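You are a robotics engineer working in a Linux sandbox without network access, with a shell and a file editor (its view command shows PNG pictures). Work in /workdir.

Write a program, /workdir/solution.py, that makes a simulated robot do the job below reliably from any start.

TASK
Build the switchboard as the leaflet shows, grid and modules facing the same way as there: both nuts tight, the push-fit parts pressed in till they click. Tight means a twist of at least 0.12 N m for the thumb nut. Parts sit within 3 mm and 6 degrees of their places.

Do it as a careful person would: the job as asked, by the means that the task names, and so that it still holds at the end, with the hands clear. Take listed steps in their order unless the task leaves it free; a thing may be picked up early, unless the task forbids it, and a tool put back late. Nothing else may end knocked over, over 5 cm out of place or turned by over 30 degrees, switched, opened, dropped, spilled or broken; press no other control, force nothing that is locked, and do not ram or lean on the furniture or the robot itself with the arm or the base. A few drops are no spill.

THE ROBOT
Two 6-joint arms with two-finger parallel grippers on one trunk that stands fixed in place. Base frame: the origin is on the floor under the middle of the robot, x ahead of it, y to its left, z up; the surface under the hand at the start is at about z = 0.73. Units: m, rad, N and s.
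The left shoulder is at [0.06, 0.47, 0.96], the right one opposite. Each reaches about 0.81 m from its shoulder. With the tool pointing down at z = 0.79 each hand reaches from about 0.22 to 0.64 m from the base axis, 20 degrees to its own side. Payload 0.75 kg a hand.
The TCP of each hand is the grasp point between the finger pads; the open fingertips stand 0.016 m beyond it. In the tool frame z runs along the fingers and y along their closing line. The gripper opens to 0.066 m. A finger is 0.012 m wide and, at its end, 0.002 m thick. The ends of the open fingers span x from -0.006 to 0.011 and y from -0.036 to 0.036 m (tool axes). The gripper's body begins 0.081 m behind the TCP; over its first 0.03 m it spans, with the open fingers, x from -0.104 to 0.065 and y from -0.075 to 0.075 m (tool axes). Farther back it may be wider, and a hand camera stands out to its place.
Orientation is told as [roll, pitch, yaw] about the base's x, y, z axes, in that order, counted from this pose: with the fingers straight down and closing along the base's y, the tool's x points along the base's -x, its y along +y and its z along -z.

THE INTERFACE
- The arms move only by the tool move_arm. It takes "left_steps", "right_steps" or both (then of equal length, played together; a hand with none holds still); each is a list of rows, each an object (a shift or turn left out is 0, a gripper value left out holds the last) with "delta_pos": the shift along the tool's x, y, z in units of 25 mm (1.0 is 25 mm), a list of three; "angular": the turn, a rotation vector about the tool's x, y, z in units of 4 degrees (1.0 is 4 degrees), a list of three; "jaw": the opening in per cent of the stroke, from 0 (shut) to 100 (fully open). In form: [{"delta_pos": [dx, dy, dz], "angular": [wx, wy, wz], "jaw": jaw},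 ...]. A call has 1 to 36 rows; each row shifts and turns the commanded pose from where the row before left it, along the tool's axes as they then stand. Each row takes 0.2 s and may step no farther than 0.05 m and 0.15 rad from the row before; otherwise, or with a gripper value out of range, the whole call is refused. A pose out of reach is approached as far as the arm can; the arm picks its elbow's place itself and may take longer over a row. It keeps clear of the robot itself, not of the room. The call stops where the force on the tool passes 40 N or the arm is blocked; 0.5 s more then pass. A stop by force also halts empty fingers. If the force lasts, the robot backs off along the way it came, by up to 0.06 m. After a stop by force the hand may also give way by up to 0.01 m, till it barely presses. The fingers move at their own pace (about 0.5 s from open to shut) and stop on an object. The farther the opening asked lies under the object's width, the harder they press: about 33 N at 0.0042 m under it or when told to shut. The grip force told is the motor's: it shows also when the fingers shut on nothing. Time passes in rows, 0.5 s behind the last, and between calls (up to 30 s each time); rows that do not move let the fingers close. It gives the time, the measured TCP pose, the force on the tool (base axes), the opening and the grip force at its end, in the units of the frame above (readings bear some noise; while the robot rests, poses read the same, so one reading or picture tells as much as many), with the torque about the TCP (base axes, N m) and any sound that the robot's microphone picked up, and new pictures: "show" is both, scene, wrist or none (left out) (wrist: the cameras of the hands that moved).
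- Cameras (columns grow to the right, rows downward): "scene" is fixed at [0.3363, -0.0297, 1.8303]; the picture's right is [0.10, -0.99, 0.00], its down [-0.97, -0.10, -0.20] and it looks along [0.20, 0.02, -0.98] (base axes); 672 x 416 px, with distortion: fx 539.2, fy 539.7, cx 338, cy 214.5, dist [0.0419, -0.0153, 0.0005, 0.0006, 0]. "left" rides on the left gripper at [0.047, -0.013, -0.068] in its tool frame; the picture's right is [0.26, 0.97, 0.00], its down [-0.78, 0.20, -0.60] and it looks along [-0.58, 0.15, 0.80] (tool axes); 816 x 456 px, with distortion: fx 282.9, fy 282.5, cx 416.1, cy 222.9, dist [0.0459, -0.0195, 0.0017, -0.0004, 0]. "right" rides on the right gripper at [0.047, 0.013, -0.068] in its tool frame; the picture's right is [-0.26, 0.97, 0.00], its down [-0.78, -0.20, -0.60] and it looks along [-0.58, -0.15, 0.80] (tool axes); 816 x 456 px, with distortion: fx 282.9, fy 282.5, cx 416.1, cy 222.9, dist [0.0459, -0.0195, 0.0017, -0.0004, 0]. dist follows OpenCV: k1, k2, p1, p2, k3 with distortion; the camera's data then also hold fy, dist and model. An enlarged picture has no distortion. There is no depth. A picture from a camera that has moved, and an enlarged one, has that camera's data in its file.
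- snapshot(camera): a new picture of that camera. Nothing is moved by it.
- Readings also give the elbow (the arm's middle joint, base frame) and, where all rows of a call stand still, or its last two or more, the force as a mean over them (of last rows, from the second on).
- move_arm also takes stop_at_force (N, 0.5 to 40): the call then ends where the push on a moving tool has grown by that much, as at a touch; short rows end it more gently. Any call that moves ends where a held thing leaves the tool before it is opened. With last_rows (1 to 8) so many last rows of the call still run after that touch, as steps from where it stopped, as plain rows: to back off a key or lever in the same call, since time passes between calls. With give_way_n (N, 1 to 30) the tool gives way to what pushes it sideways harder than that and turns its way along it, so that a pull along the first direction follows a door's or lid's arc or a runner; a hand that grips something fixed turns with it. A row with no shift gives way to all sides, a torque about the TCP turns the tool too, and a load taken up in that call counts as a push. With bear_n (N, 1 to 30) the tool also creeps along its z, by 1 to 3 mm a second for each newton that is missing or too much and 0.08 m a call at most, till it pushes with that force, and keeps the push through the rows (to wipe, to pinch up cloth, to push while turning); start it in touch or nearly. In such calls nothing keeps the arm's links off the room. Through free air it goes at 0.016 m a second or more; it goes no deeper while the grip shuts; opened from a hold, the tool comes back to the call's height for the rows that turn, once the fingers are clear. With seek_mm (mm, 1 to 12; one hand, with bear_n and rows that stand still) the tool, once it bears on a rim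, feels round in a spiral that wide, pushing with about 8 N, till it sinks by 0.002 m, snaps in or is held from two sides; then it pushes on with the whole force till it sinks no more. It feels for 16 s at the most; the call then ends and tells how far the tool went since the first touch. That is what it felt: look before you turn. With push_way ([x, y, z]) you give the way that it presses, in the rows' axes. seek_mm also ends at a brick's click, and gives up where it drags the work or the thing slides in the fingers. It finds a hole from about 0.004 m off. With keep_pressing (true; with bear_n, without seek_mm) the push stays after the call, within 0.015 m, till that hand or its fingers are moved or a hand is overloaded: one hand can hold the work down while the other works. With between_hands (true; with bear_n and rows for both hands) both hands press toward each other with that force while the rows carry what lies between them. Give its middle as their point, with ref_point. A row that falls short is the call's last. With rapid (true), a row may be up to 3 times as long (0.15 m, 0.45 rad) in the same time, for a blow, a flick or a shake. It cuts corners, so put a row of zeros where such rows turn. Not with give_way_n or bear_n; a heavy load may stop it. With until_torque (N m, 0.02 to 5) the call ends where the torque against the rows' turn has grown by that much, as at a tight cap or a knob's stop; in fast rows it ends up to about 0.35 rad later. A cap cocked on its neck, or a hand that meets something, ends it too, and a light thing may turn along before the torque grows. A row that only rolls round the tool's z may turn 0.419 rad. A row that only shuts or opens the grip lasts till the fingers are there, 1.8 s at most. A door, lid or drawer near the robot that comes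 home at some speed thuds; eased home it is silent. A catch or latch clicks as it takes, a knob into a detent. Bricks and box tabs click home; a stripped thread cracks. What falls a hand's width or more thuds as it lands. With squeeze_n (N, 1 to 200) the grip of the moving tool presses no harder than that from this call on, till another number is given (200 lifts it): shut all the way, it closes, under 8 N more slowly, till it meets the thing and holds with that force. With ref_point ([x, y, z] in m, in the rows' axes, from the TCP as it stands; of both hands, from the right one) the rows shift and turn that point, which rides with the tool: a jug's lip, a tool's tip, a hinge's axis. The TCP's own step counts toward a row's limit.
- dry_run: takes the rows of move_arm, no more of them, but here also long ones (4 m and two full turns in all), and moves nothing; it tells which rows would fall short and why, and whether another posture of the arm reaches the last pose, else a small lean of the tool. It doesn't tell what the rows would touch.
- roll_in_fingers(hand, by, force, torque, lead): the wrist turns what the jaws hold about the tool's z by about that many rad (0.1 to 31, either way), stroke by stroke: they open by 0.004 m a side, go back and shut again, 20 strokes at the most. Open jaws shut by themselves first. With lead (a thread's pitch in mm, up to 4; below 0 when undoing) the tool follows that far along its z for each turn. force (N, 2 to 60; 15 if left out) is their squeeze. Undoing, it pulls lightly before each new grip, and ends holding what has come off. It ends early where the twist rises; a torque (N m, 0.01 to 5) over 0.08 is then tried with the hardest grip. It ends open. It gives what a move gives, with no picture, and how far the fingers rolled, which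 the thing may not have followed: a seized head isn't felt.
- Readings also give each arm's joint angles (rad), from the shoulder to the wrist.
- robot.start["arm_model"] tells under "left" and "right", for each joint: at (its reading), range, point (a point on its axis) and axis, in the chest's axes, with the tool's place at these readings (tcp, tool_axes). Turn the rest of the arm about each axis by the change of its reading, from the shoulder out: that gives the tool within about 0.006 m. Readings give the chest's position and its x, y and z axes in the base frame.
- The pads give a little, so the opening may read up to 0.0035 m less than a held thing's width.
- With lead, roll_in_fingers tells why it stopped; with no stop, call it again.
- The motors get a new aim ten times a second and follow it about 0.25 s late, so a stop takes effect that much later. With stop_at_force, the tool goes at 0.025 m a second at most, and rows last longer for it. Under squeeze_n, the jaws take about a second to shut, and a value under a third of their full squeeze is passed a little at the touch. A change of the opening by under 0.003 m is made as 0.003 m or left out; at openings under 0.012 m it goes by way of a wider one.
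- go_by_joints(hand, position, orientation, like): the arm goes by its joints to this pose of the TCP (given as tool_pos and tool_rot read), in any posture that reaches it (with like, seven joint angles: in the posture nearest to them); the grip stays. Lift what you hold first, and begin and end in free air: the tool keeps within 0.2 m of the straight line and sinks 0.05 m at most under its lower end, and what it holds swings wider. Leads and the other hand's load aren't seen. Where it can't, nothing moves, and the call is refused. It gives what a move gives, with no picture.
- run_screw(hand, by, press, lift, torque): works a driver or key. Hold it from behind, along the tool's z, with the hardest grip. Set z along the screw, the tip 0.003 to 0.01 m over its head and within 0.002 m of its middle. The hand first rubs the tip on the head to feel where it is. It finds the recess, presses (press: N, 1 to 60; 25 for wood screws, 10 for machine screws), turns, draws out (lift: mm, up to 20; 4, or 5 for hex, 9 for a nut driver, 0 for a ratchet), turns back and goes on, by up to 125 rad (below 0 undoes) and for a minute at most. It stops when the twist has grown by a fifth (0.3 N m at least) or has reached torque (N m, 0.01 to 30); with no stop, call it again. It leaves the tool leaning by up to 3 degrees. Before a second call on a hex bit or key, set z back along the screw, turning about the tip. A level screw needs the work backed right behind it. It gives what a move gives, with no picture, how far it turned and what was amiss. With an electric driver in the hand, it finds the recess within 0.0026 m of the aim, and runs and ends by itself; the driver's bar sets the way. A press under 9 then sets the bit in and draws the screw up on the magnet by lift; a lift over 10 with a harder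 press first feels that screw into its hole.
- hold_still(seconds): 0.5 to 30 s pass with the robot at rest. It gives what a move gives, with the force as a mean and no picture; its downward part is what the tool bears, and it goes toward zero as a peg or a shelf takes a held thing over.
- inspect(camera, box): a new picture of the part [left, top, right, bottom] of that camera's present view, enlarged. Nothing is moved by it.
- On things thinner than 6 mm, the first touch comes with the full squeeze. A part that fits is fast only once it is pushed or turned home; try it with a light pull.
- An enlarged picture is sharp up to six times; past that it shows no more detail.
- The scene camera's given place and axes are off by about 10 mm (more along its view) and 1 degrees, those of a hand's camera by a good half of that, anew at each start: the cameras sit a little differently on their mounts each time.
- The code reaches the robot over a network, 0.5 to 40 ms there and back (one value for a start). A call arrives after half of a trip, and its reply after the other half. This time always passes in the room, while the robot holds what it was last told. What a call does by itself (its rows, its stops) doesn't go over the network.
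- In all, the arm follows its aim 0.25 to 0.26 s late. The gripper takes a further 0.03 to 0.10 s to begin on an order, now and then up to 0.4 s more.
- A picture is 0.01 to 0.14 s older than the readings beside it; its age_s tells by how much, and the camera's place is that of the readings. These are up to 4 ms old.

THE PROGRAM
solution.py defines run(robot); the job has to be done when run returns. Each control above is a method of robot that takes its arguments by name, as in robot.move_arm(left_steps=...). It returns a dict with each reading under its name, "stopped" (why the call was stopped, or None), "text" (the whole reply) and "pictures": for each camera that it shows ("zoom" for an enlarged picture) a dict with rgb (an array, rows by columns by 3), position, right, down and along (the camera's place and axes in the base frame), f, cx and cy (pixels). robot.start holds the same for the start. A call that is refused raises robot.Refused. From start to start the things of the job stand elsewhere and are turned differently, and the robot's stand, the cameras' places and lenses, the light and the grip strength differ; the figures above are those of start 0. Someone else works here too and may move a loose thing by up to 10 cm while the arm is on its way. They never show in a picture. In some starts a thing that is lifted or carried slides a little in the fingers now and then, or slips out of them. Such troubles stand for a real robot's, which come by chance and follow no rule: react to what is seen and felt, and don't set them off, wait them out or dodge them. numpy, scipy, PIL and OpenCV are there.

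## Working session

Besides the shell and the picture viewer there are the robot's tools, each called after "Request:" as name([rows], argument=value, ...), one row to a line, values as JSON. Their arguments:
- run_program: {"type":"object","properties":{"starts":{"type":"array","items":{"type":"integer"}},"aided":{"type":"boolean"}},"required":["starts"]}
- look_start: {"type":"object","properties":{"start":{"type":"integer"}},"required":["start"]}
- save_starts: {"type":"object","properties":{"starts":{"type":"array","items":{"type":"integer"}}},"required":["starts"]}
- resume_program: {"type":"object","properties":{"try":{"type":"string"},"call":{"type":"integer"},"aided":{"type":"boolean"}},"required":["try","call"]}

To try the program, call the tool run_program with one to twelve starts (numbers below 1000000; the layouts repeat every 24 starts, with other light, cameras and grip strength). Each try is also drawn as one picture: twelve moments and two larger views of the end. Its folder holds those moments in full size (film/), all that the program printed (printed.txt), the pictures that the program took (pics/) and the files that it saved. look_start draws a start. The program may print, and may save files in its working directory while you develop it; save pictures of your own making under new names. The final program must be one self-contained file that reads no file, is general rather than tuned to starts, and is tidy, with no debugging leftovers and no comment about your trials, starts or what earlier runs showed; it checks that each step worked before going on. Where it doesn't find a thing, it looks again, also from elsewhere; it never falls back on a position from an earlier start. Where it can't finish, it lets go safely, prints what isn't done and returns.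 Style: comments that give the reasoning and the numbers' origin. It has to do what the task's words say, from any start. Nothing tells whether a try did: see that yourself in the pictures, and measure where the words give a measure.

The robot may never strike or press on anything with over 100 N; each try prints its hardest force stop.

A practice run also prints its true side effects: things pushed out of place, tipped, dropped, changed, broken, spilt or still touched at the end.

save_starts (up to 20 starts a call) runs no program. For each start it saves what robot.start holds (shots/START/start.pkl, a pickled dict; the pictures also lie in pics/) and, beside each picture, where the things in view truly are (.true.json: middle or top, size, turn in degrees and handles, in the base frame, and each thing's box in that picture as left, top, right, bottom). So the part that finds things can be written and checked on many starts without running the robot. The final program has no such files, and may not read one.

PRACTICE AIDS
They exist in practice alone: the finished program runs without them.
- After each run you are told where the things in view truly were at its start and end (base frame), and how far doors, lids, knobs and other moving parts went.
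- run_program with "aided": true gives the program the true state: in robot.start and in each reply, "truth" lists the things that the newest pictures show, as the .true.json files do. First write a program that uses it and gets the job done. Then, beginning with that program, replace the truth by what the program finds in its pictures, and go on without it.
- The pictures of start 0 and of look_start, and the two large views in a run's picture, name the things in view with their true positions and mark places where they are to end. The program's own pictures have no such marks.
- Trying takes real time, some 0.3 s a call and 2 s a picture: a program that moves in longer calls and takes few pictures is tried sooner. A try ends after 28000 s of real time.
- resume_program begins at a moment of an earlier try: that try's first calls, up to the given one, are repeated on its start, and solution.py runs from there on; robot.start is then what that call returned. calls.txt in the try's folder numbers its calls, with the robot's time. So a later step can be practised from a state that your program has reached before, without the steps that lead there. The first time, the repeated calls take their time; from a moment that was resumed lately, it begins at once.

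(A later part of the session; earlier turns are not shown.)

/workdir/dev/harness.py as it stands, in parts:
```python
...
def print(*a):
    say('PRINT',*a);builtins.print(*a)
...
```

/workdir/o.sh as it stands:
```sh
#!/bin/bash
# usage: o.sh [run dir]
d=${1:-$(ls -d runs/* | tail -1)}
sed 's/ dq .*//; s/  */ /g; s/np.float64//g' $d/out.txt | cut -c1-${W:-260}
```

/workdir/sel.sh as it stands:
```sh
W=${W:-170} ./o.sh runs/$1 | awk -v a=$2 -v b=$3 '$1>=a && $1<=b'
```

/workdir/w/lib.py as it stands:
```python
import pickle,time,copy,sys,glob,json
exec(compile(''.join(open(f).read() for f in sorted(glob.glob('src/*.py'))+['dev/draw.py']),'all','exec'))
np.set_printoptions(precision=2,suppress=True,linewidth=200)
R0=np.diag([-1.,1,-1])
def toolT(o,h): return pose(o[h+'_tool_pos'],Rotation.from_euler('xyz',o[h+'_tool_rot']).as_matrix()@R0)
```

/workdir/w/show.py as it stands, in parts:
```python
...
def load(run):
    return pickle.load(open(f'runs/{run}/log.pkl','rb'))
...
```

```bash
cd /workdir && W=190 ./o.sh runs/029_start33 | grep -E -B6 -A2 'PRINT' | head -50; cat w/show.py
```

```text
 81 79.9 look [-0.1 0. -0. 0. -0. -0. ] red:88 bla:90 kno:77 nut:88 nut:82
 82 79.9 AUDIT []
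 82 79.9 ===== advance 0 red bar
 82 79.9 ## pick knob@(391,-142) right c0.0 lean0 w24
 83 88.0 r 16 tip [ 392.7 -142.7 48.8] err [ 0.9 -0.4 0.8 0.1 0.1 -0.2] F [0.4 0.6 0.7] Tz 0.04 gap 39.5
 84 88.0 look [ 0.1 -0.1 0.3 -0. -0. 0. ] cas:85 fus:84 red:85 bla:85 kno:0
 84 88.0 PRINT Setback: the knob is not where it was.
 84 88.0 ## free_hands
 85 89.0 r 1 tip [ 392.2 -143. 47.7] err [ 0.3 -0.7 -0.3 -0. 0. -0.2] F [ 0.4 -0.6 0.5] Tz 0.03 gap 45.8
--
 100 93.7 look [-0. -0. -0. 0. -0. -0.] red:88 kno:82 nut:80
 101 93.7 AUDIT []
 101 93.7 ===== advance 0 red bar
 101 93.7 ## pick knob@(464,-143) right c0.0 lean0 w24
 102 102.3 r 17 tip [ 463.5 -143.6 48.3] err [-0.9 0.3 0.3 0.3 -0.1 -0.2] F [0.1 0.3 1.1] Tz 0.01 gap 39.5
 103 102.3 look [ 0.2 -0.2 -0.3 0. -0.1 0. ] cas:81 cov:66 pil:86 red:68 kno:42 nut:84
 103 102.3 PRINT Setback: the knob is not where it was.
 103 102.3 ## free_hands
 104 103.3 r 1 tip [ 463.6 -143.8 47.8] err [-0.8 0.1 -0.2 0.3 -0.1 -0.2] F [1. 0. 1.1] Tz 0.04 gap 45.8
--
 113 108.3 look [-0. -0. -0. 0. -0. -0.] red:89 kno:82 nut:80
 114 108.3 AUDIT []
 114 108.3 ===== advance 0 red bar
 114 108.3 ## pick knob@(464,-143) right c0.0 lean0 w24
 115 116.6 r 17 tip [ 463.1 -143.2 48.7] err [-1.3 0.6 0.7 0.3 -0.2 -0.1] F [0.3 0.1 1. ] Tz 0.03 gap 39.5
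 116 116.6 look [ 0.1 -0.3 -0. -0. -0.1 -0. ] cas:82 cov:61 pil:86 red:69 kno:48 nut:84
 116 116.6 PRINT Setback: the knob is not where it was.
 116 116.6 ## free_hands
 117 117.9 r 1 tip [ 462.6 -143.4 47.8] err [-1.7 0.5 0. 0.3 -0.1 -0.1] F [-0.6 -0.3 1. ] Tz -0.03 gap 45.8
--
 126 122.8 look [-0. -0. -0. 0. -0. -0.] red:89 kno:83 nut:80
 127 122.8 AUDIT []
 127 122.8 ===== advance 0 red bar
 127 122.8 ## pick knob@(464,-143) right c0.0 lean0 w24
 128 131.1 r 17 tip [ 462.9 -144.1 48.1] err [-1.5 -0.3 0.1 -0. 0.2 0. ] F [-0.4 0.3 1. ] Tz 0.04 gap 39.5
 129 131.1 look [ 0.2 -0.2 -0.1 -0. -0.1 -0. ] cas:81 cov:62 pil:88 red:62 kno:43 nut:83
 129 131.1 PRINT Setback: the knob is not where it was.
 129 131.1 ## free_hands
 130 132.1 r 1 tip [ 463.3 -143.3 47. ] err [-1. 0.5 -0.7 0.2 0. -0. ] F [-0.8 -1.4 1.3] Tz 0.01 gap 45.8
--
 139 137.0 look [-0. -0. -0. 0. -0. -0.] red:89 kno:83 nut:80
 140 137.0 AUDIT []
 140 137.0 ===== advance 0 red bar
 140 137.0 ## pick knob@(464,-143) right c0.0 lean0 w24
 141 144.6 r 17 tip [ 463.7 -143. 49.3] err [-0.6 0.8 1.3 0.4 -0.1 -0.3] F [0.5 1.1 1.1] Tz 0.04 gap 39.5
 142 144.6 look [ 0. -0.1 -0.1 -0. -0.1 -0. ] cas:80 cov:65 pil:86 red:69 kno:45 nut:83
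 142 144.6 PRINT Setback: the knob is not where it was.
 142 144.6 ## free_hands
 143 145.8 r 1 tip [ 463. -143.3 48.2] err [-1.3 0.4 0.2 0.3 -0.1 0. ] F [1. 0.4 1.4] Tz 0.02 gap 45.8
--
# usage: show.py run call[,call..] [cols] [zoom x0 y0 x1 y1]
exec(open('w/lib.py').read())
def load(run):
    return pickle.load(open(f'runs/{run}/log.pkl','rb'))
def getpic(run,l):
    pic=Picture.__new__(Picture);pic.__dict__.update(l['pic']);pic.blurs={}
    pic.rgb=cv2.imread(f'runs/{run}/v%04d.jpg'%l['call'])[:,:,::-1].astype(np.float32);return pic
def drawn(run,l,k=1,raw=False):
    pic=getpic(run,l)
    B=[(SHAPES[n],T) for n,T,s in l['parts'] if n];F=[(finger_shape(l['gap']),l['tool'])] if l['gap'] is not None else []
    im=cv2.resize((255*(pic.rgb/255)**.8).astype(np.uint8)[:,:,::-1],None,fx=k,fy=k,interpolation=cv2.INTER_CUBIC)
    if not raw:
        for i,b in enumerate(B): overlay(pic,Edges(pic,*b,B[:i]+B[i+1:]+F),k=k,im=im)
    return im
if __name__=='__main__':
    run=sys.argv[1];L={l['call']:l for l in load(run) if 'pic' in l};cs=sys.argv[2].split(',')
    n=int(sys.argv[3]) if len(sys.argv)>3 else min(2,len(cs))
    k=float(sys.argv[4]) if len(sys.argv)>4 else 1
    ims=[drawn(run,L[int(c.rstrip('r'))],k,c.endswith('r')) for c in cs]
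    if len(sys.argv)>5:
        x0,y0,x1,y1=[int(int(v)*k) for v in sys.argv[5:9]];ims=[i[y0:y1,x0:x1] for i in ims]
    ims=[cv2.putText(cv2.resize(i,ims[0].shape[1::-1]),c,(4,16),0,.5,(0,255,255)) for i,c in zip(ims,cs)]
    cv2.imwrite('w/a.png',tile(ims,n))
```

```bash
cd /workdir && export OMP_NUM_THREADS=1; python w/show.py 029_start32 1226,1226r 1 1.5 && cp w/a.png w/b.png; python w/show.py 029_start33 103,103r 2 4 300 130 500 280; cat dev/draw.py w/lib.py w/sc.py
```

```text
def overlay(pic,edges,D=np.zeros(6),agree=None,k=1,im=None):
    if im is None: im=cv2.resize(pic.rgb.astype(np.uint8)[:,:,::-1],None,fx=k,fy=k,interpolation=cv2.INTER_CUBIC)
    if not len(edges): return im
    _,px,nr=edges.placed(D)
    if agree is None:
        _,off,clear=edges.measure(D,3);agree=clear*(abs(off)<1.2)
    for i,(p,n) in enumerate(zip(px,nr)):
        p=(p+.5)*k-.5;t=np.array([n[1],-n[0]])*1.5
        c=(0,255,0) if agree[i]>.5 else (0,0,255)
        if np.abs(p).max()<5000: cv2.line(im,tuple(np.round((p-t)*16).astype(int)),tuple(np.round((p+t)*16).astype(int)),c,1,cv2.LINE_AA,4)
    return im
def tile(ims,n,size=None):
    if size: ims=[cv2.resize(i,size,interpolation=cv2.INTER_AREA) for i in ims]
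    ims=list(ims)
    while len(ims)%n: ims.append(ims[0]*0)
    return np.vstack([np.hstack(ims[i:i+n]) for i in range(0,len(ims),n)])
U6=np.array([1e3]*3+[57.3]*3)
def short(n):
    for k in ('case','grid','cover','knob','nut','outlet','regulator','switch m','pilot','fuse'):
        if k in n: return k.split()[0]
    return n.split()[0]+' bar'
def truth_bodies(tr):
    return [(short(t['name']),pose([*t['centre'][:2],t.get('foot_top_z',[TABLE])[0]],rz(t.get('yaw',0)*DEG))) for t in tr if short(t['name']) in SHAPES]
import pickle,time,copy,sys,glob,json
exec(compile(''.join(open(f).read() for f in sorted(glob.glob('src/*.py'))+['dev/draw.py']),'all','exec'))
np.set_printoptions(precision=2,suppress=True,linewidth=200)
R0=np.diag([-1.,1,-1])
def toolT(o,h): return pose(o[h+'_tool_pos'],Rotation.from_euler('xyz',o[h+'_tool_rot']).as_matrix()@R0)
# rescoring of logged looks: sc.py run first last [step]
exec(open('w/show.py').read().split("if __name__")[0])
run=sys.argv[1];a,b=int(sys.argv[2]),int(sys.argv[3])
L=[l for l in load(run) if 'pic' in l and a<=l['call']<=b][::int(sys.argv[4]) if len(sys.argv)>4 else 1]
for l in L:
    pic=getpic(run,l)
    B=[(SHAPES[n],T) for n,T,s in l['parts'] if n];N=[(n,s) for n,T,s in l['parts'] if n];F=[(finger_shape(l['gap']),l['tool'])] if l['gap'] is not None else []
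    out=[]
    for i,b in enumerate(B):
        if N[i][0] in('case','grid') and N[i][1] is not None:
            r=[]
            for d in (0,.004):
                T=pose((d,d,0))@b[1]
                e=Edges(pic,b[0],T,B[:i]+B[i+1:]+F)
                if len(e)<8: continue
                f=Fit([e],np.diag(spread_of(.6,.15)**2));r.append('%d'%(f.scores[0]*100))
                if not d: r.append(str(np.round(twist_of(f.motions[0],e.about)[:3]*1e3,1)))
            out.append('%s %d -> %s'%(N[i][0],N[i][1]*100,' '.join(r)))
    print(l['call'],'hand' if F else 'scene',' | '.join(out))
```

View /workdir/w/b.png

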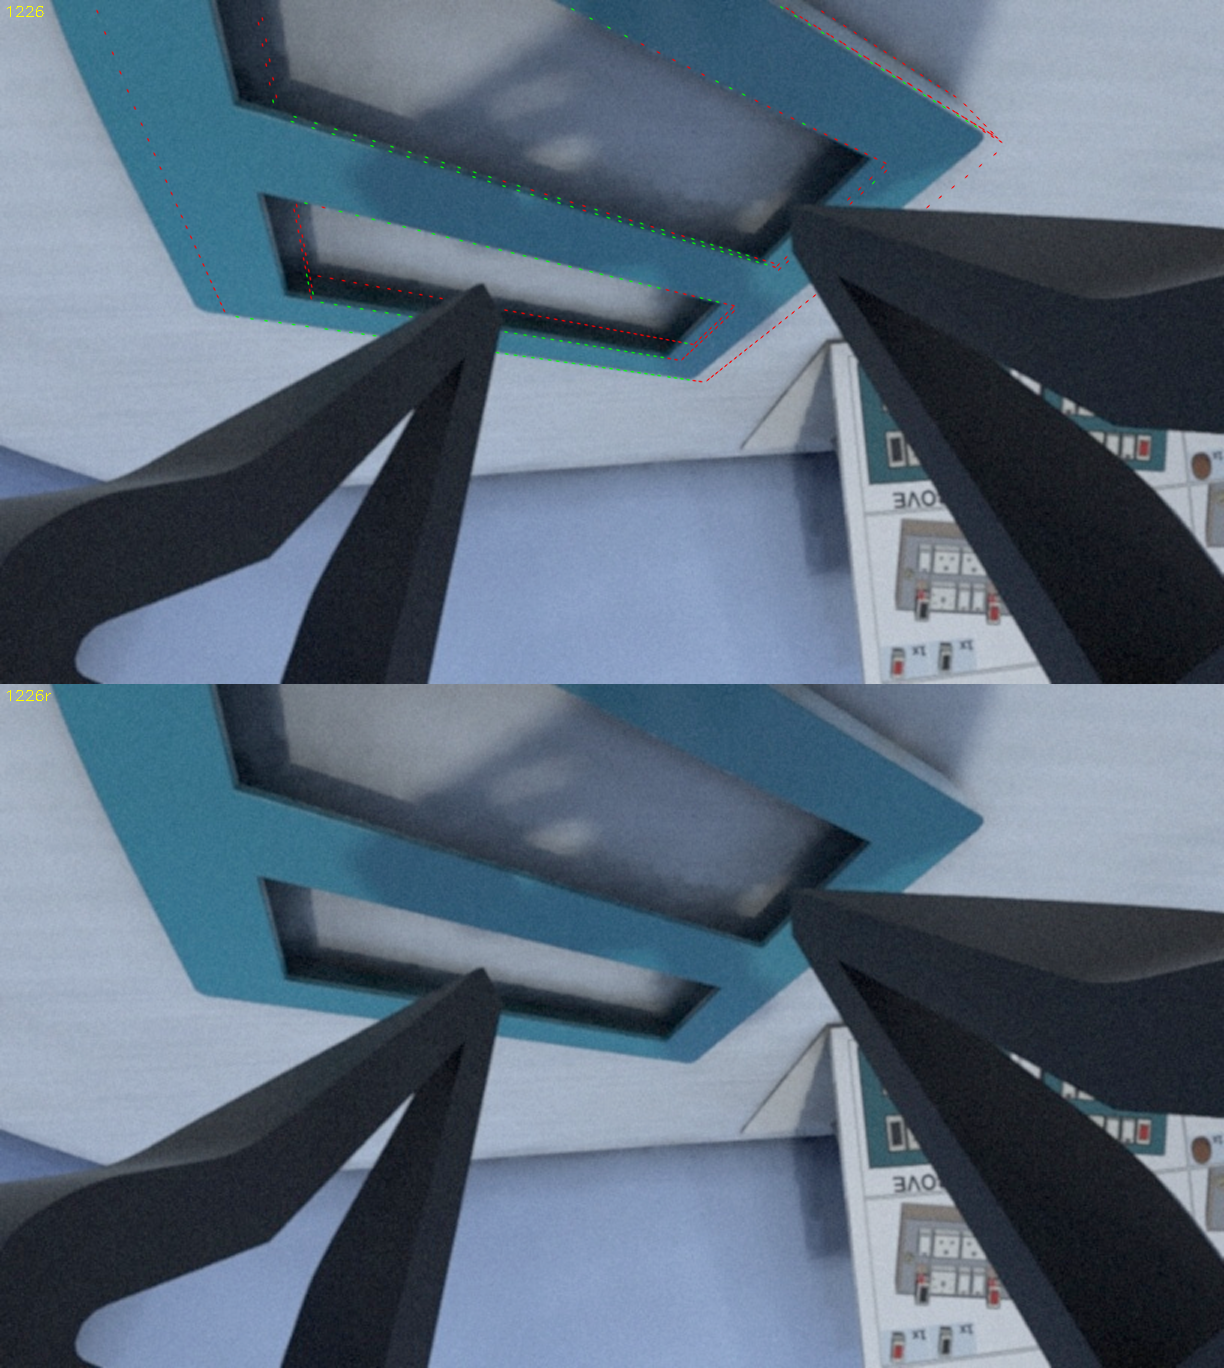

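View /workdir/w/a.png

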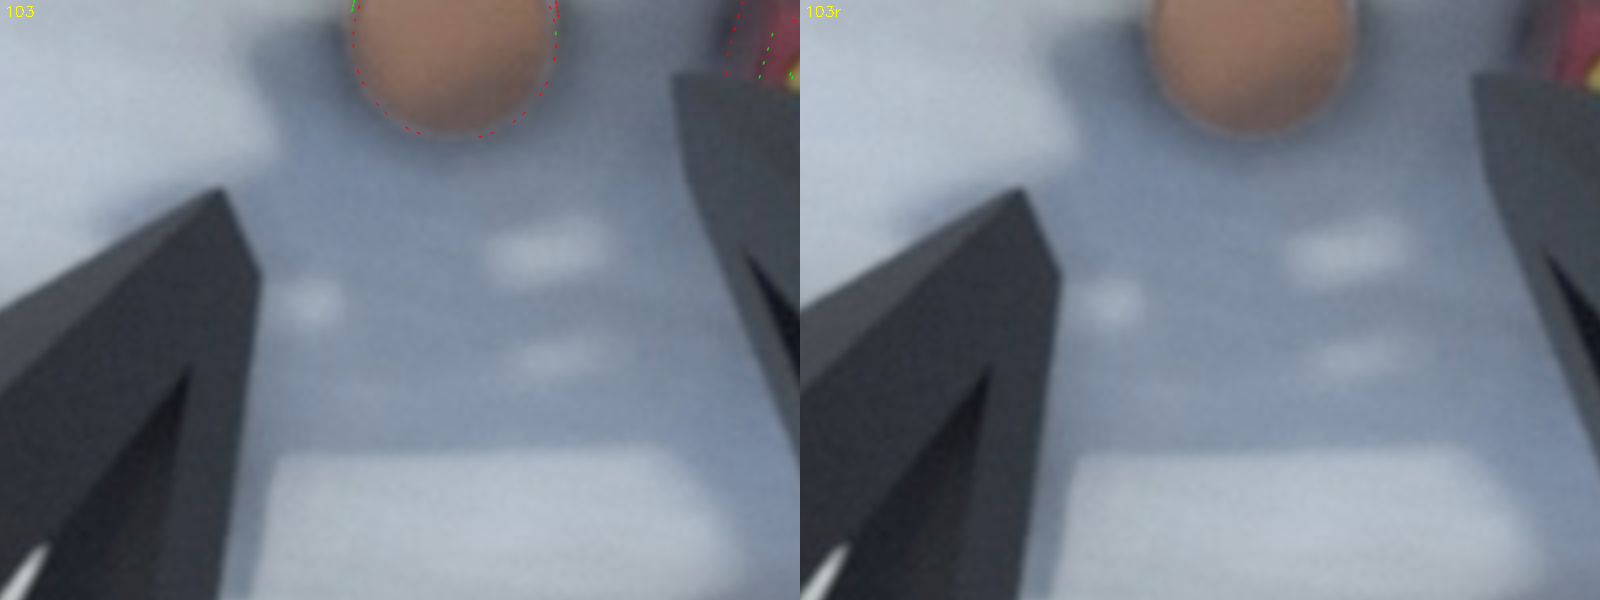

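```bash
cd /workdir && for s in 34 35 38 39; do echo "--- $s"; W=230 ./o.sh runs/029_start$s | grep -E -B4 'PRINT' | grep -v '^--' | head -$([ $s = 35 ] && echo 30 || echo 16); done
```

```text
--- 34
 236 239.6 ===== advance 2 grid
 236 239.6 ## pick switch@(549,320) left c0.0 lean0 w22
 237 244.0 l 13 tip [550.9 320.6 66.4] err [ 1.6 -0.2 1.4 0.1 -0.4 0.2] F [ 0.4 -0.3 1. ] Tz -0.06 gap 40.0
 238 244.0 look [ 0.5 0.9 -0. 0.1 -0.1 -0. ] gri:77 swi:2 swi:85 swi:84
 238 244.0 PRINT Setback: the switch is not where it was.
 658 715.4 move_arm {'squeeze_n': 200} | None | 
 658 715.4 l 1 tip [353.5 84.6 45. ] err [ 1.4 -1.1 0.7 -0.2 -0.2 0. ] F [ 0.6 -1.6 -0.1] Tz -0.03 gap 28.5
 659 718.5 l 13 tip [344.3 75.1 46.3] err [-5.4 -6. 2.1 -0.5 0.1 -1.5] F [-2.2 -1.6 2.4] Tz -0.04 gap 28.0
 660 718.5 look [-0.2 -0.1 -0.1 -0. -0. 0. ] cas:10 gri:13 swi:81 swi:95 swi:86 bla:16 nut:3
 660 718.5 PRINT Setback: the nut is not where it was.
 790 834.4 ===== insert
 790 834.4 ## insert right regulator@(390,-183)
 791 837.4 move_arm {} | stopped in row 9 (right hand): the held thing left the tool; the commanded pose is now the measured one | stopped in row 9 (right hand): the held thing left the tool; the commanded pose is now the measured
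 792 838.1 r 16 tip [ 402.1 -118.4 99.9] err [-0. 0. -0.1 -0. 0. 0. ] F [-0.3 1.1 -0.4] Tz 0.03 gap 0.0
 792 838.1 PRINT Setback: the right arm was stopped on its way.
 827 872.3 look [-0. -0.1 0. -0. -0. 0.1] cas:38 gri:80 cov:70 swi:78 swi:85 swi:85 pil:76 fus:71 red:75 kno:84
--- 35
 609 622.2 move_arm {'squeeze_n': 200} | None | 
 609 622.2 r 1 tip [353.5 -89.2 44.2] err [ 0.6 0.5 0.2 0.1 -0.1 0. ] F [-1.4 -0.7 -0.9] Tz -0.05 gap 28.0
 610 623.6 r 4 tip [352.7 -84.3 44.1] err [-0.2 1. 0.1 0.2 0. -0.6] F [ 0.7 3.1 -2. ] Tz -0.05 gap 28.3
 611 623.6 look [ 0.1 -0.1 -0.3 -0. 0. -0. ] cas:29 gri:52 red:34 bla:35 nut:19 nut:85
 611 623.6 PRINT Setback: the nut is not where it was.
 621 634.9 ===== advance 3 nut
 621 634.9 ## tighten nut@(342,-85)
 623 644.7 r 41 tip [347.9 -82.7 65.4] err [ 2. 0.5 2.3 0.2 -0.3 0.1] F [-0.3 1.7 1.3] Tz -0.04 gap 28.3
 624 644.7 look [-0.1 -0.1 0.1 -0. 0. -0. ] cas:39 gri:46 red:29 bla:36 kno:68 nut:11 nut:85
 624 644.7 PRINT Setback: the nut is not where it was.
 634 656.1 ===== advance 3 nut
 634 656.1 ## tighten nut@(341,-84)
 636 666.1 r 41 tip [345.2 -80.3 67.6] err [ 0.9 2.2 4.5 0.1 -0.3 -0.1] F [0.5 1.2 1.6] Tz 0.0 gap 28.3
 637 666.1 look [ 0. -0.7 0.2 0. 0. 0.1] cas:62 gri:80 red:92 bla:83 kno:50 nut:35 nut:82
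 637 666.1 PRINT Setback: the nut is not where it was.
1373 1403.5 ===== insert
1373 1403.5 ## insert right knob@(436,-235)
1374 1405.9 move_arm {} | stopped in row 7 (right hand): the held thing left the tool; the commanded pose is now the measured one | stopped in row 7 (right hand): the held thing left the tool; the commanded pose is now the measure
1375 1406.6 r 16 tip [ 434. -219.4 90.7] err [-0.6 -0.4 0. -0.1 0.2 0. ] F [-1. -0.4 -1. ] Tz -0.04 gap 0.0
1375 1406.6 PRINT Setback: the right arm was stopped on its way.
1397 1438.9 r 15 tip [ 428.7 -215.5 51.4] err [ 2.6 0.6 3.4 0. -0.4 -0.1] F [0.5 0.1 1.9] Tz -0.02 gap 39.8
1398 1438.9 look [ 0. -0.2 -0.2 -0. -0. 0. ] cas:54 kno:54
1399 1440.4 r 4 tip [ 425.9 -215.7 20.1] err [ 1.1 0.4 1.1 -0.1 -0. 0. ] F [0.8 0. 1. ] Tz -0.02 gap 33.7
1400 1440.4 look [-0. 0. -0. 0. 0. 0.] kno:37
1400 1440.4 PRINT Setback: the knob is not where it was.
1420 1464.7 ## pick knob@(426,-216) right c0.0 lean0 w24
1421 1469.6 l 17 tip [331.5 489.5 133.7] err [ 1.3 -0.5 -6.4 -0. 1.4 -0.8] F [ 3.1 -0.3 -0.8] Tz -0.01 gap 65.8
1422 1473.3 r 15 tip [ 427.2 -214.7 49.3] err [ 1. 1.5 1.3 0. -0.4 0.1] F [0.8 0.5 0.8] Tz 0.02 gap 39.8
1423 1473.3 look [-0.2 -0.2 -0.3 -0. -0. 0. ] cas:55 kno:43
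1423 1473.3 PRINT Setback: the knob is not where it was.
--- 38
 126 118.8 look [-0. -0.1 -0.2 0. 0. -0. ] cas:86 gri:90 out:92 out:62 swi:91 red:86 HELD [ 2.9 0.3 35.1 0.2 -0.3 -89.5]
 126 118.8 ## set_down left outlet@(417,110) [310. 180. 730.]
 127 121.0 move_arm {} | stopped in row 5 (left hand): the held thing left the tool; the commanded pose is now the measured one | stopped in row 5 (left hand): the held thing left the tool; the commanded pose is now the measured o
 128 121.7 l 15 tip [411.8 114.2 91.6] err [ 0.1 0.1 1. 0. -0. 0. ] F [-0.8 -0.4 -0.8] Tz 0.0 gap 0.0
 128 121.7 PRINT Setback: the left arm was stopped on its way.
 598 722.5 ## pick outlet@(552,262) left c0.1 lean6 w44
 599 731.0 r 17 tip [ 331.2 -489.2 140.1] err [1.2 0.8 0.1 0. 0.4 0.3] F [ 3. -1.1 0.3] Tz 0.01 gap 65.9
 600 734.5 l 14 tip [554.7 261.4 67.8] err [ 1.6 -0.9 2.5 0. -0.2 0. ] F [1. 0.7 0.6] Tz -0.01 gap 53.8
 601 734.5 look [-0.2 -0.1 -0. 0. 0. -0. ] gri:81 out:14 swi:89 swi:89
 601 734.5 PRINT Setback: the outlet is not where it was.
1459 1885.8 look [ 0.1 -0.2 -0.1 -0. -0. -0. ] cov:63 pil:93 fus:83
1459 1885.8 ## search ['outlet'] still lost ['outlet']
1460 1885.8 AUDIT []
1460 1885.8 ===== advance 6 outlet
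1460 1885.8 PRINT Setback: the outlet is not to be seen.
1509 1962.3 look [-0.1 0.2 -0.2 -0. 0. 0.1] cov:60 pil:95 fus:85
--- 39
 103 100.1 ===== advance 0 red bar
 103 100.1 ## pick nut@(428,-37) right c0.5 lean12 w16
 104 108.6 r 20 tip [427.9 -36.3 49.6] err [-0.8 0.4 1. -0.1 -0. 0.2] F [0.7 0.8 2.1] Tz 0.01 gap 39.9
 105 108.6 look [ 0.3 -0.1 0.1 0.1 0. 0. ] cas:84 gri:86 cov:54 swi:90 swi:70 swi:90 swi:93 pil:84 red:79 bla:86 nut:4
 105 108.6 PRINT Setback: the nut is not where it was.
1359 1365.7 look [-0. 0. 0.2 0.1 -0. -0. ] cov:87 out:97 out:97 reg:98 swi:96 swi:98 swi:95 pil:90 fus:92 kno:77
1359 1365.7 REL knob [-0.2 0.2 0.1 -0. -0. 0. ]
1359 1365.7 TRUTH regulator knob [0.382, -0.026, 0.795] -61.0 0 [0.788, 0.802]
1360 1370.0 r 17 tip [ 331.5 -489.8 138.3] err [ 1.5 0.2 -1.7 -0.3 0.4 0.2] F [ 3.5 -0.3 -0.5] Tz -0.01 gap 50.3
1360 1370.0 PRINT left to do 0
```

```bash
cd /workdir && W=200 ./sel.sh 029_start38 116 175; python - <<'E'
import pickle,numpy as np
for run,name in (('029_start38','outlet'),('029_start34','fan reg'),('029_start35','knob')):
    L=pickle.load(open(f'runs/{run}/log.pkl','rb'));last=None
    for l in L:
        if 'truth' in l and l['tool'] is None:
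            s=[(t['centre'],t.get('yaw'),t.get('tilt')) for t in l['truth'] if name in t['name']]
            if s and s!=last: print(run,l['call'],s);last=s
E
```

```text
 116 110.2 look [-0.2 -0.8 -0.8 0.1 0.1 -0.1] cas:80 gri:92 out:93 out:94 swi:91 swi:87 swi:76 red:89
 117 111.6 l 3 tip [415.2 111. 36.5] err [-1.1 -0.6 0.5 -0.2 -0.1 0.2] F [ 1. -0.7 1.4] Tz 0.06 gap 55.0
 118 111.6 look [-0.3 -0. -0.6 -0. 0.1 0. ] cas:82 gri:91 out:86 out:78 swi:92 red:89
 124 117.5 l 1 tip [415.6 111.6 19.1] err [-1.4 -0.4 -1.2 -0. 0.1 -0.2] F [-1. 1.4 1.9] Tz 0.04 gap 43.5
 125 118.8 l 4 tip [417.1 110.3 40.8] err [ 0. -1.8 0.4 -0.1 0.1 -0.1] F [-0.2 -0.8 -1.3] Tz -0.02 gap 43.5
 126 118.8 look [-0. -0.1 -0.2 0. 0. -0. ] cas:86 gri:90 out:92 out:62 swi:91 red:86 HELD [ 2.9 0.3 35.1 0.2 -0.3 -89.5]
 126 118.8 ## set_down left outlet@(417,110) [310. 180. 730.]
 127 121.0 move_arm {} | stopped in row 5 (left hand): the held thing left the tool; the commanded pose is now the measured one | stopped in row 5 (left hand): the held thing left the tool; the comman
 128 121.7 l 15 tip [411.8 114.2 91.6] err [ 0.1 0.1 1. 0. -0. 0. ] F [-0.8 -0.4 -0.8] Tz 0.0 gap 0.0
 128 121.7 PRINT Setback: the left arm was stopped on its way.
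 128 121.7 ## free_hands
 129 123.2 l 5 tip [413.9 112.3 122.9] err [ 2.2 -1.8 2.3 -0.3 -0.5 0.1] F [ 1.4 0.1 -1.6] Tz 0.01 gap 0.0
 129 123.2 ## survey
 130 126.6 l 14 tip [330.7 489.3 139.4] err [ 0.7 -0.7 -0.6 0.2 0.3 0. ] F [ 2.6 0.6 -0.2] Tz 0.01 gap 0.0
 132 126.6 look [-0.1 -0.1 -0. 0. -0. -0. ] cas:84 gri:75 cov:88 reg:92 swi:88 red:95 bla:95 nut:78
 133 126.6 look [ 0.1 -0. 0. 0. 0. 0. ] out:95 swi:96 swi:98
 134 126.6 look [ 0.1 0.3 -0. -0. 0. -0. ] gri:86 out:98 swi:95 swi:87 swi:96 swi:97
 135 126.6 look [ 0.1 -0.1 0.1 0. 0. 0. ] cov:94 reg:91 pil:90 fus:92 nut:88
 136 126.6 look [-0. -0. -0. -0. -0. 0.] bla:94 kno:76 nut:79
 150 126.6 ## search ['outlet'] still lost ['outlet']
 151 126.6 look [-0.1 -0. -0.1 -0. -0. -0. ] cas:85 gri:76 cov:87 reg:92 swi:88 red:95 bla:95 nut:77
 152 126.6 look [ 0. -0. 0. 0. 0. 0.] out:95 swi:95 swi:98
 153 126.6 look [ 0. 0.2 -0. -0. 0. 0. ] gri:86 out:98 swi:95 swi:87 swi:95 swi:97
 154 126.6 look [ 0.1 -0.1 0.1 0. 0. 0. ] cov:94 reg:91 pil:90 fus:92 nut:88
 155 126.6 look [-0. -0. -0. 0. -0. 0.] bla:94 kno:77 nut:80
 156 135.7 l 13 tip [450.7 148.6 131.2] err [ 0.7 -1.4 1.2 -0.1 -0.2 0.2] F [-2.4 2.6 0.2] Tz 0.0 gap 66.0
 157 135.7 look [-0. 0.6 -0.1 0.1 -0. 0.1] cas:71 gri:87 out:86 swi:90 swi:85 swi:91 swi:89 bla:86
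 157 135.7 ## search ['outlet'] still lost ['outlet']
 158 142.2 l 13 tip [330.9 489. 139.1] err [ 0.9 -1. -0.9 0.1 0.2 -0.2] F [ 2.7 -0.2 -0.8] Tz 0.02 gap 66.0
 159 145.5 r 13 tip [ 449.9 -147.7 126.2] err [-0.1 2.4 -3.8 0.4 0.4 0.2] F [-4.1 -2.9 -0.8] Tz 0.03 gap 66.0
 160 145.5 look [-0.2 -0.3 0.4 -0.1 -0.1 -0. ] cas:84 cov:74 reg:93 pil:90 fus:90 bla:82 nut:87 nut:86
 160 145.5 ## search ['outlet'] still lost ['outlet']
 161 152.2 r 13 tip [ 333. -490.5 135.5] err [ 3. -0.5 -4.6 0.2 0.8 0.6] F [ 3.9 -0.1 0.4] Tz 0.0 gap 66.0
 162 156.1 l 17 tip [520.1 330.7 132.3] err [ 0.1 0.7 2.3 -0.1 -0.4 0.1] F [-3.6 0.9 -0.3] Tz -0.01 gap 66.0
 163 156.1 look [-0.3 -0. -0.3 0. -0. 0.1] cas:84 gri:79 cov:76 out:83 reg:84 swi:87 swi:93 swi:91 swi:89 pil:79 fus:76 red:80 bla:88 nut:66 nut:65
 163 156.1 ## search ['outlet'] still lost ['outlet']
 164 164.0 l 17 tip [330.3 491. 139.8] err [ 0.3 1. -0.2 0.2 0.1 -0.2] F [ 2.3 0.9 -0.8] Tz 0.02 gap 66.0
 165 168.0 r 17 tip [ 521.9 -329.6 124.7] err [ 1.8 0.4 -5.3 0.3 0.6 0.2] F [-4.9 -1.6 0. ] Tz 0.0 gap 66.0
 166 168.0 look [-0.2 0.1 0.5 -0. -0.1 -0.1] cas:85 gri:82 cov:73 out:74 reg:92 swi:84 swi:87 swi:93 swi:88 pil:90 fus:85 red:70 bla:87 nut:88 nut:85
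 166 168.0 ## search ['outlet'] still lost ['outlet']
 167 175.7 r 17 tip [ 333.8 -489.9 134.9] err [ 3.7 0.1 -5.1 0.3 0.9 0.6] F [ 2.8 -1. -0.3] Tz 0.04 gap 66.0
 168 178.6 l 12 tip [297.6 331.6 128.2] err [-2.4 1.6 -1.8 -0. 0.1 0.2] F [-0.5 0.7 1.6] Tz -0.01 gap 66.0
 169 178.6 look [ 1.6 -0.4 1.7 0. -0. 0.1] cas:78 out:94 reg:89 swi:90 swi:77 swi:93 pil:98 fus:93 red:74 bla:69 kno:86 nut:70 nut:73
 169 178.6 ## search ['outlet'] still lost ['outlet']
 170 184.6 l 12 tip [328.6 490.4 139.1] err [-1.4 0.4 -0.9 0.1 0.3 -0.5] F [ 2.6 -0.3 -1. ] Tz -0.02 gap 66.0
 171 187.6 r 12 tip [ 304.4 -328.4 129.5] err [ 4.4 1.6 -0.5 0.6 0. -0. ] F [-1.4 -0.6 1.1] Tz -0.02 gap 66.0
 172 187.6 look [ 0.2 -0.3 0.5 0. -0. -0.1] cas:84 gri:80 cov:75 out:83 reg:94 swi:86 swi:86 swi:97 swi:82 fus:95 red:73 bla:76 kno:86 nut:90 nut:89
 172 187.6 ## search ['outlet'] still lost ['outlet']
 173 194.1 r 12 tip [ 332.3 -489.2 135.2] err [ 2.2 0.8 -4.8 0. 0.8 0.3] F [ 2.4 -0.4 -1. ] Tz 0.01 gap 66.0
 174 195.5 l 4 tip [280. 421.1 128.8] err [-0. 1.1 -1.2 -0. 0.3 0.1] F [ 2.7 0.8 -0.4] Tz 0.0 gap 66.0
 175 195.5 look [ 0.4 0.1 0.3 0. -0. 0. ] gri:79 out:92 swi:89
 175 195.5 ## search ['outlet'] still lost ['outlet']
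029_start38 30 [([0.41, 0.226, 0.745], -120.0, 0), ([0.417, 0.113, 0.745], -117.0, 0)]
029_start38 132 [([0.41, 0.226, 0.745], -120.0, 0), ([0.414, 0.096, 0.752], -7.0, 90)]
029_start38 325 [([0.41, 0.226, 0.745], -120.0, 0), ([0.256, 0.1, 0.752], -1.0, 90)]
029_start38 1323 [([0.41, 0.226, 0.745], -120.0, 0), ([0.254, 0.1, 0.752], -1.0, 90)]
029_start38 1415 [([0.317, 0.03, 0.773], -92.0, 0), ([0.254, 0.1, 0.752], -1.0, 90)]
029_start34 24 [([0.435, -0.096, 0.749], -57.0, 0)]
029_start34 68 [([0.394, -0.185, 0.749], -151.0, 0)]
029_start34 796 [([0.429, -0.167, 0.752], -148.0, 90)]
029_start35 31 [([0.433, -0.237, 0.737], -112.0, 0)]
029_start35 1379 [([0.425, -0.217, 0.737], 132.0, 180)]
```

View /workdir/runs/029_start38/film.png

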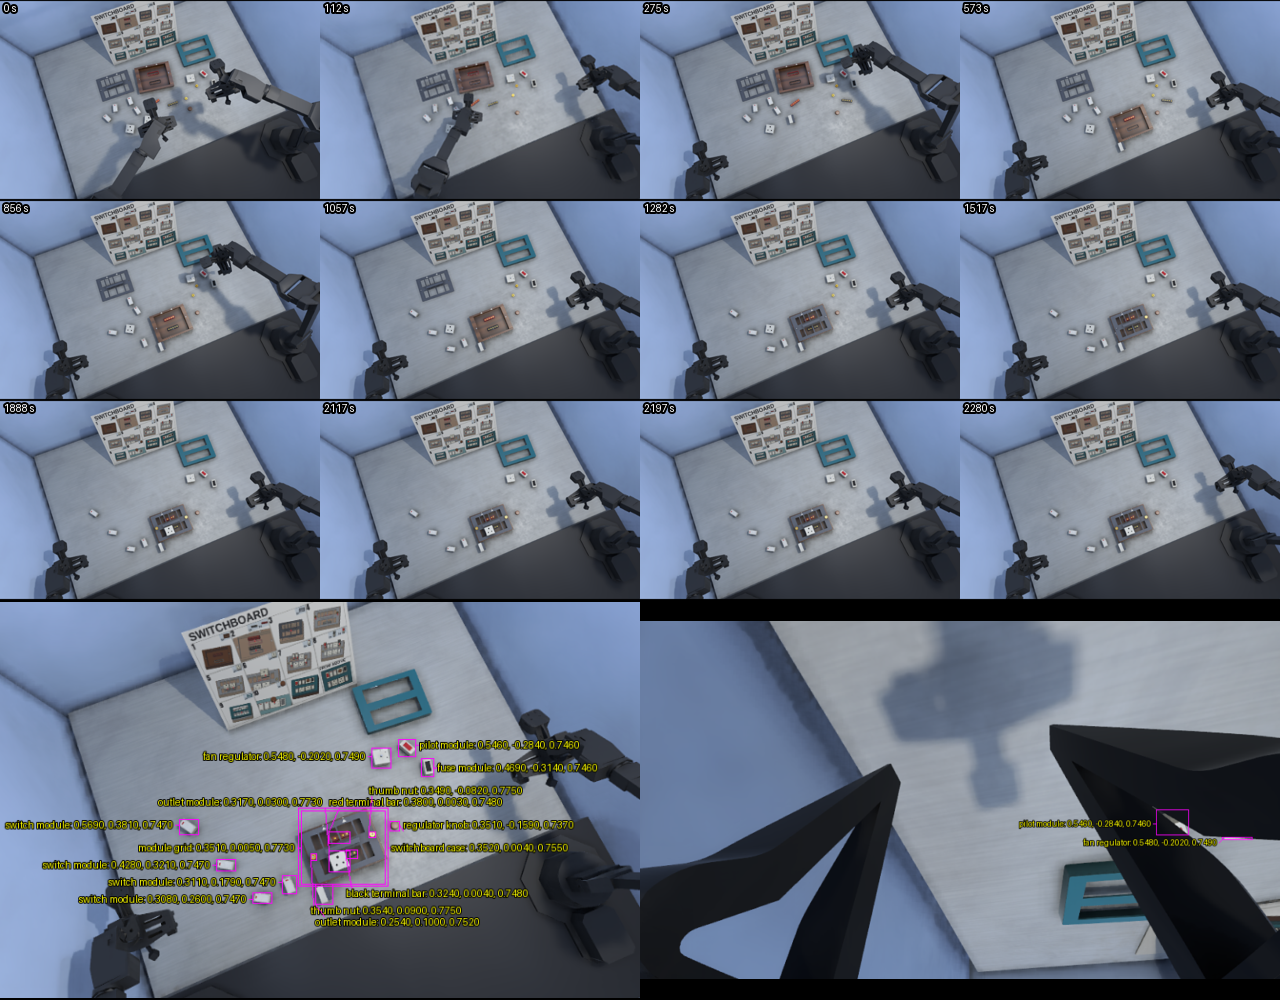

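```bash
cd /workdir && export OMP_NUM_THREADS=1; W=200 ./sel.sh 029_start35 1366 1400 | cut -c1-170; python w/show.py 029_start35 1398r,1400r,1364r,1372r 2 1; cp w/a.png w/b.png;  W=200 ./sel.sh 029_start34 786 830 | cut -c1-170
```

```text
1371 1402.2 r 1 tip [ 435.9 -235.7 3. ] err [ 2.1 1.2 0.6 0.4 -0.3 0. ] F [-0.6 0. 0.2] Tz 0.01 gap 23.2
1372 1403.5 r 4 tip [ 436.5 -235.4 24. ] err [ 2.7 1.5 1.7 0.5 -0.4 0.2] F [ 2.3 2.3 -2.3] Tz -0.01 gap 23.2
1373 1403.5 look [-0. 0. 0. -0. -0. -0.] kno:68 HELD [ 3.8 -0.5 18.9 0.5 1.5 -30.1]
1373 1403.5 ===== insert
1373 1403.5 ## insert right knob@(436,-235)
1374 1405.9 move_arm {} | stopped in row 7 (right hand): the held thing left the tool; the commanded pose is now the measured one | stopped in row 7 (right hand): the hel
1375 1406.6 r 16 tip [ 434. -219.4 90.7] err [-0.6 -0.4 0. -0.1 0.2 0. ] F [-1. -0.4 -1. ] Tz -0.04 gap 0.0
1375 1406.6 PRINT Setback: the right arm was stopped on its way.
1375 1406.6 ## free_hands
1376 1408.2 r 5 tip [ 435.1 -218.6 119.8] err [ 0.5 0.4 -0.9 -0. 0.1 0. ] F [ 0.3 -0.5 -2.2] Tz -0.04 gap 0.0
1376 1408.2 ## survey
1377 1410.9 r 11 tip [ 331.7 -490.5 140.4] err [ 1.7 -0.5 0.4 0. -0.1 0.4] F [ 2. 0.4 -0.4] Tz -0.01 gap 0.0
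1379 1410.9 look [ 0. -0. 0. 0. 0. 0.] cas:64 cov:74 out:96 out:95 reg:93 swi:97 swi:97 swi:97 swi:95 pil:89 fus:93
1385 1410.9 ## search ['knob'] still lost ['knob']
1386 1410.9 look [ 0. -0. 0. 0. 0. 0.] cas:63 cov:74 out:96 out:95 reg:93 swi:97 swi:97 swi:98 swi:95 pil:89 fus:93
1387 1415.6 l 13 tip [447.8 148.5 126.8] err [-2.2 -1.5 -3.2 -0.3 0.7 -0.3] F [-2.4 2.8 -0.1] Tz -0.03 gap 65.8
1388 1415.6 look [ 0.2 -0. -0.1 0. -0. 0. ] cov:83 reg:97
1388 1415.6 ## search ['knob'] still lost ['knob']
1389 1419.0 l 13 tip [330.7 490.6 136. ] err [ 0.6 0.6 -4. -0.1 1. -0.7] F [ 3.2 -0.4 -0.3] Tz -0.01 gap 65.8
1390 1422.7 r 13 tip [ 450.9 -152.1 130.5] err [ 0.9 -2.2 0.5 -0. -0.3 -0.3] F [-2.9 -3.1 -0.3] Tz -0.02 gap 65.7
1391 1422.7 look [ 0.1 0. 0. 0. -0. 0. ] cov:81
1391 1422.7 ## search ['knob'] still lost ['knob']
1392 1426.3 r 13 tip [ 329.1 -485.9 141.1] err [-0.9 4.1 1.1 0. -0.1 0. ] F [ 2.9 -0.1 -0.9] Tz -0.01 gap 65.7
1393 1430.2 l 17 tip [518.2 330.3 125. ] err [-1.9 0.3 -5. -0. 0.8 -0.4] F [-3.9 1.9 -0.5] Tz -0.01 gap 65.8
1394 1430.2 look [ 0.1 0. -0.1 -0. -0. 0. ] cas:68 cov:70 reg:99 swi:93 fus:86
1394 1430.2 ## search ['knob'] still lost []
1395 1430.2 AUDIT []
1395 1430.2 ===== advance 15 knob
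1395 1430.2 ## pick knob@(426,-216) right c0.0 lean0 w24
1396 1435.2 l 17 tip [331.9 490. 135.2] err [ 1.7 -0.1 -4.8 -0. 1.4 -0.7] F [ 3.4 -0.1 -1.1] Tz -0.01 gap 65.8
1397 1438.9 r 15 tip [ 428.7 -215.5 51.4] err [ 2.6 0.6 3.4 0. -0.4 -0.1] F [0.5 0.1 1.9] Tz -0.02 gap 39.8
1398 1438.9 look [ 0. -0.2 -0.2 -0. -0. 0. ] cas:54 kno:54
1399 1440.4 r 4 tip [ 425.9 -215.7 20.1] err [ 1.1 0.4 1.1 -0.1 -0. 0. ] F [0.8 0. 1. ] Tz -0.02 gap 33.7
1400 1440.4 look [-0. 0. -0. 0. 0. 0.] kno:37
1400 1440.4 PRINT Setback: the knob is not where it was.
1400 1440.4 ## free_hands
 788 833.1 r 1 tip [ 391.5 -182.6 20.5] err [ 0.8 -0.3 0.6 0. -0.1 -0. ] F [0.2 0. 2.7] Tz 0.04 gap 43.0
 789 834.4 r 4 tip [ 390.5 -182.7 39.4] err [-0.2 -0.5 -0.5 -0. 0. -0.2] F [-0.9 0.2 -2.5] Tz 0.0 gap 43.0
 790 834.4 look [ 0.2 -0.1 -0. -0. -0. 0. ] cas:90 cov:90 reg:71 fus:86 kno:87 nut:88 HELD [ 4.2 0. 36.4 0.4 -0.3 -180. ]
 790 834.4 ===== insert
 790 834.4 ## insert right regulator@(390,-183)
 791 837.4 move_arm {} | stopped in row 9 (right hand): the held thing left the tool; the commanded pose is now the measured one | stopped in row 9 (right hand): the held
 792 838.1 r 16 tip [ 402.1 -118.4 99.9] err [-0. 0. -0.1 -0. 0. 0. ] F [-0.3 1.1 -0.4] Tz 0.03 gap 0.0
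 792 838.1 PRINT Setback: the right arm was stopped on its way.
 792 838.1 ## free_hands
 793 839.6 r 5 tip [ 403.1 -117. 131. ] err [ 1. 1.4 1. 0.2 -0.4 -0. ] F [-0.6 -0.1 -1.3] Tz -0.01 gap 0.0
 793 839.6 ## survey
 794 842.9 r 14 tip [ 330. -489.8 139.6] err [-0. 0.2 -0.4 -0. -0.2 -0.1] F [ 2.9 -0.6 -1.1] Tz 0.0 gap 0.0
 796 842.9 look [-0. 0. -0. -0. -0. 0.] cas:77 gri:84 out:96 out:95 swi:97 swi:94 red:90 kno:87 nut:77 nut:76
 797 842.9 look [ 0. -0. -0. 0. 0. -0.] cov:81 pil:92 kno:87
 798 842.9 look [ 0. 0. 0. -0. 0. 0.] swi:91
 799 842.9 look [ 0. 0. 0. -0. -0. 0.] cas:85 gri:58 swi:94 swi:94 nut:72
 800 842.9 look [ 0. -0. -0. 0. 0. 0.] cas:68 cov:98 pil:89 fus:93 kno:80
 814 842.9 ## search ['regulator'] still lost ['regulator']
 815 842.9 look [-0. 0. -0. -0. -0. 0.] cas:76 gri:83 out:96 out:95 swi:97 swi:94 red:90 kno:88 nut:77 nut:75
 816 842.9 look [ 0. -0. -0. 0. 0. -0.] cov:81 pil:93 kno:87
 817 842.9 look [ 0. 0. 0. -0. 0. 0.] swi:91
 818 842.9 look [ 0. 0. 0. -0. -0. 0.] cas:87 gri:68 swi:94 swi:94 nut:72
 819 842.9 look [ 0. -0. -0. 0. 0. 0.] cas:67 cov:98 pil:89 fus:93 kno:81
 820 850.3 l 13 tip [449.7 148.7 126.2] err [-0.4 -1.3 -3.8 0.3 0.5 -0. ] F [-3.1 1.6 -0.2] Tz -0.01 gap 65.8
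 821 850.3 look [ 0.2 0.3 -0.1 0. -0. -0. ] cas:87 gri:81 swi:88 swi:78
 821 850.3 ## search ['regulator'] still lost ['regulator']
 822 857.6 l 13 tip [331.3 489. 136.4] err [ 1.3 -1. -3.6 -0.1 0.7 -0.3] F [ 2.4 0.3 -0.6] Tz 0.01 gap 65.8
 823 861.1 r 13 tip [ 450.9 -150.4 130.9] err [ 0.9 -0.4 0.9 -0.1 -0.2 -0.2] F [-4.2 -3.1 0.9] Tz 0.04 gap 65.5
 824 861.1 look [ 0. -0.1 0.3 -0. -0. 0. ] cas:83 gri:91 cov:68 fus:92 kno:87
 824 861.1 ## search ['regulator'] still lost ['regulator']
 825 868.3 r 13 tip [ 330.5 -489.5 139. ] err [ 0.5 0.5 -1. 0.1 0.1 0.1] F [ 2.7 0.4 -0.4] Tz 0.0 gap 65.5
 826 872.3 l 17 tip [520.5 329.1 125.6] err [ 0.5 -0.9 -4.4 0.2 0.5 -0.2] F [-3. 0.9 -0.2] Tz 0.01 gap 65.8
 827 872.3 look [-0. -0.1 0. -0. -0. 0.1] cas:38 gri:80 cov:70 swi:78 swi:85 swi:85 pil:76 fus:71 red:75 kno:84
 827 872.3 ## search ['regulator'] still lost []
 828 872.3 AUDIT ['regulator 358mm -64deg']
 828 872.3 ===== advance 7 regulator
 828 872.3 PRINT Setback: the regulator cannot be gripped where it lies.
 828 872.3 ## free_hands
 829 876.9 l 1 tip [520.4 328.7 125.7] err [ 0.4 -1.3 -4.4 0.1 0.6 -0.6] F [-3.8 1.4 -0.9] Tz -0.01 gap 65.8
 830 878.4 l 5 tip [520.6 329.3 166.1] err [ 0.6 -0.7 -3.9 0.2 0.4 -0.5] F [ 0.4 0.2 -2. ] Tz 0.01 gap 65.8
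 830 878.4 ## surveyTraceback (most recent call last):
  File "/workdir/w/show.py", line 19, in <module>
    ims=[drawn(run,L[int(c.rstrip('r'))],k,c.endswith('r')) for c in cs]
                   ~^^^^^^^^^^^^^^^^^^^^
KeyError: 1364
```

View /workdir/w/b.png

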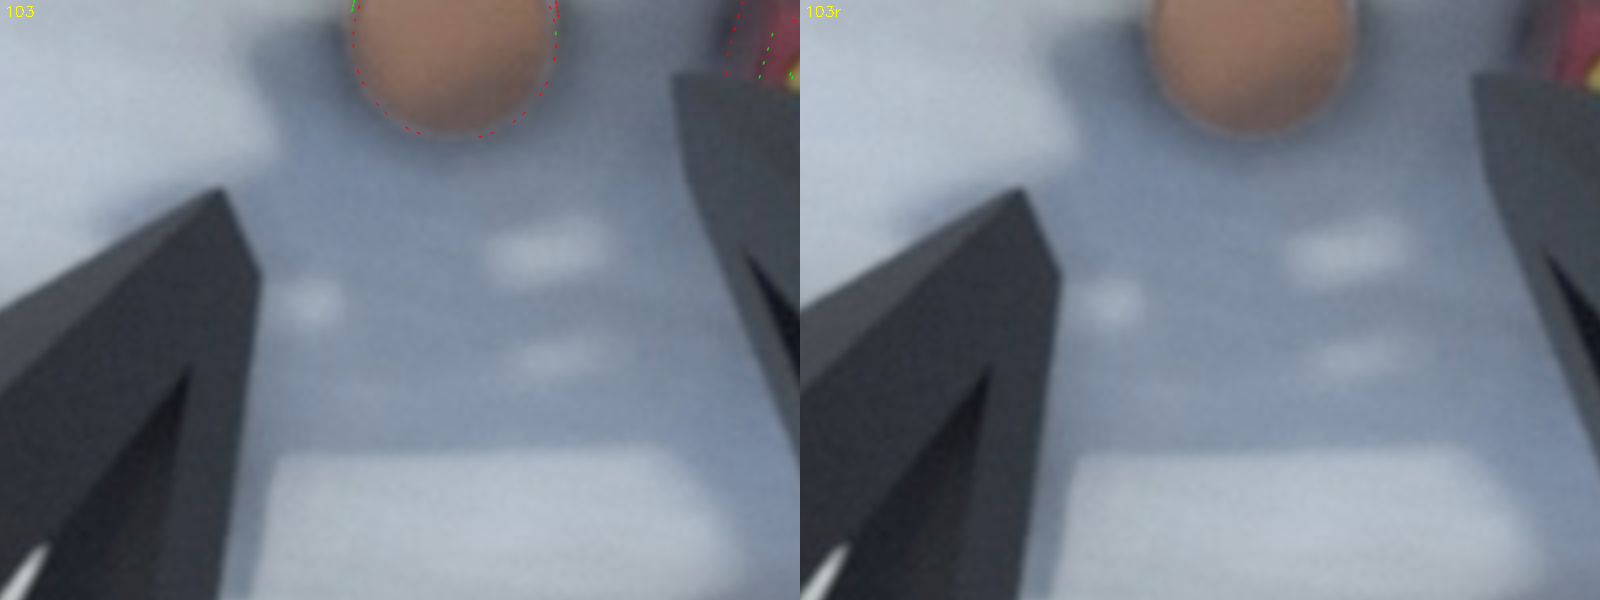

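```bash
cd /workdir && export OMP_NUM_THREADS=1; python w/show.py 029_start35 1398r,1400r,1400,1373r 2 1; cp w/a.png w/b.png; python w/show.py 029_start34 656,660,824r,827 2 1 || ls runs/029_start34/v065*
```

```text
Traceback (most recent call last):
  File "/workdir/w/show.py", line 19, in <module>
    ims=[drawn(run,L[int(c.rstrip('r'))],k,c.endswith('r')) for c in cs]
                   ~^^^^^^^^^^^^^^^^^^^^
KeyError: 656
ls: cannot access 'runs/029_start34/v065*': No such file or directory
```

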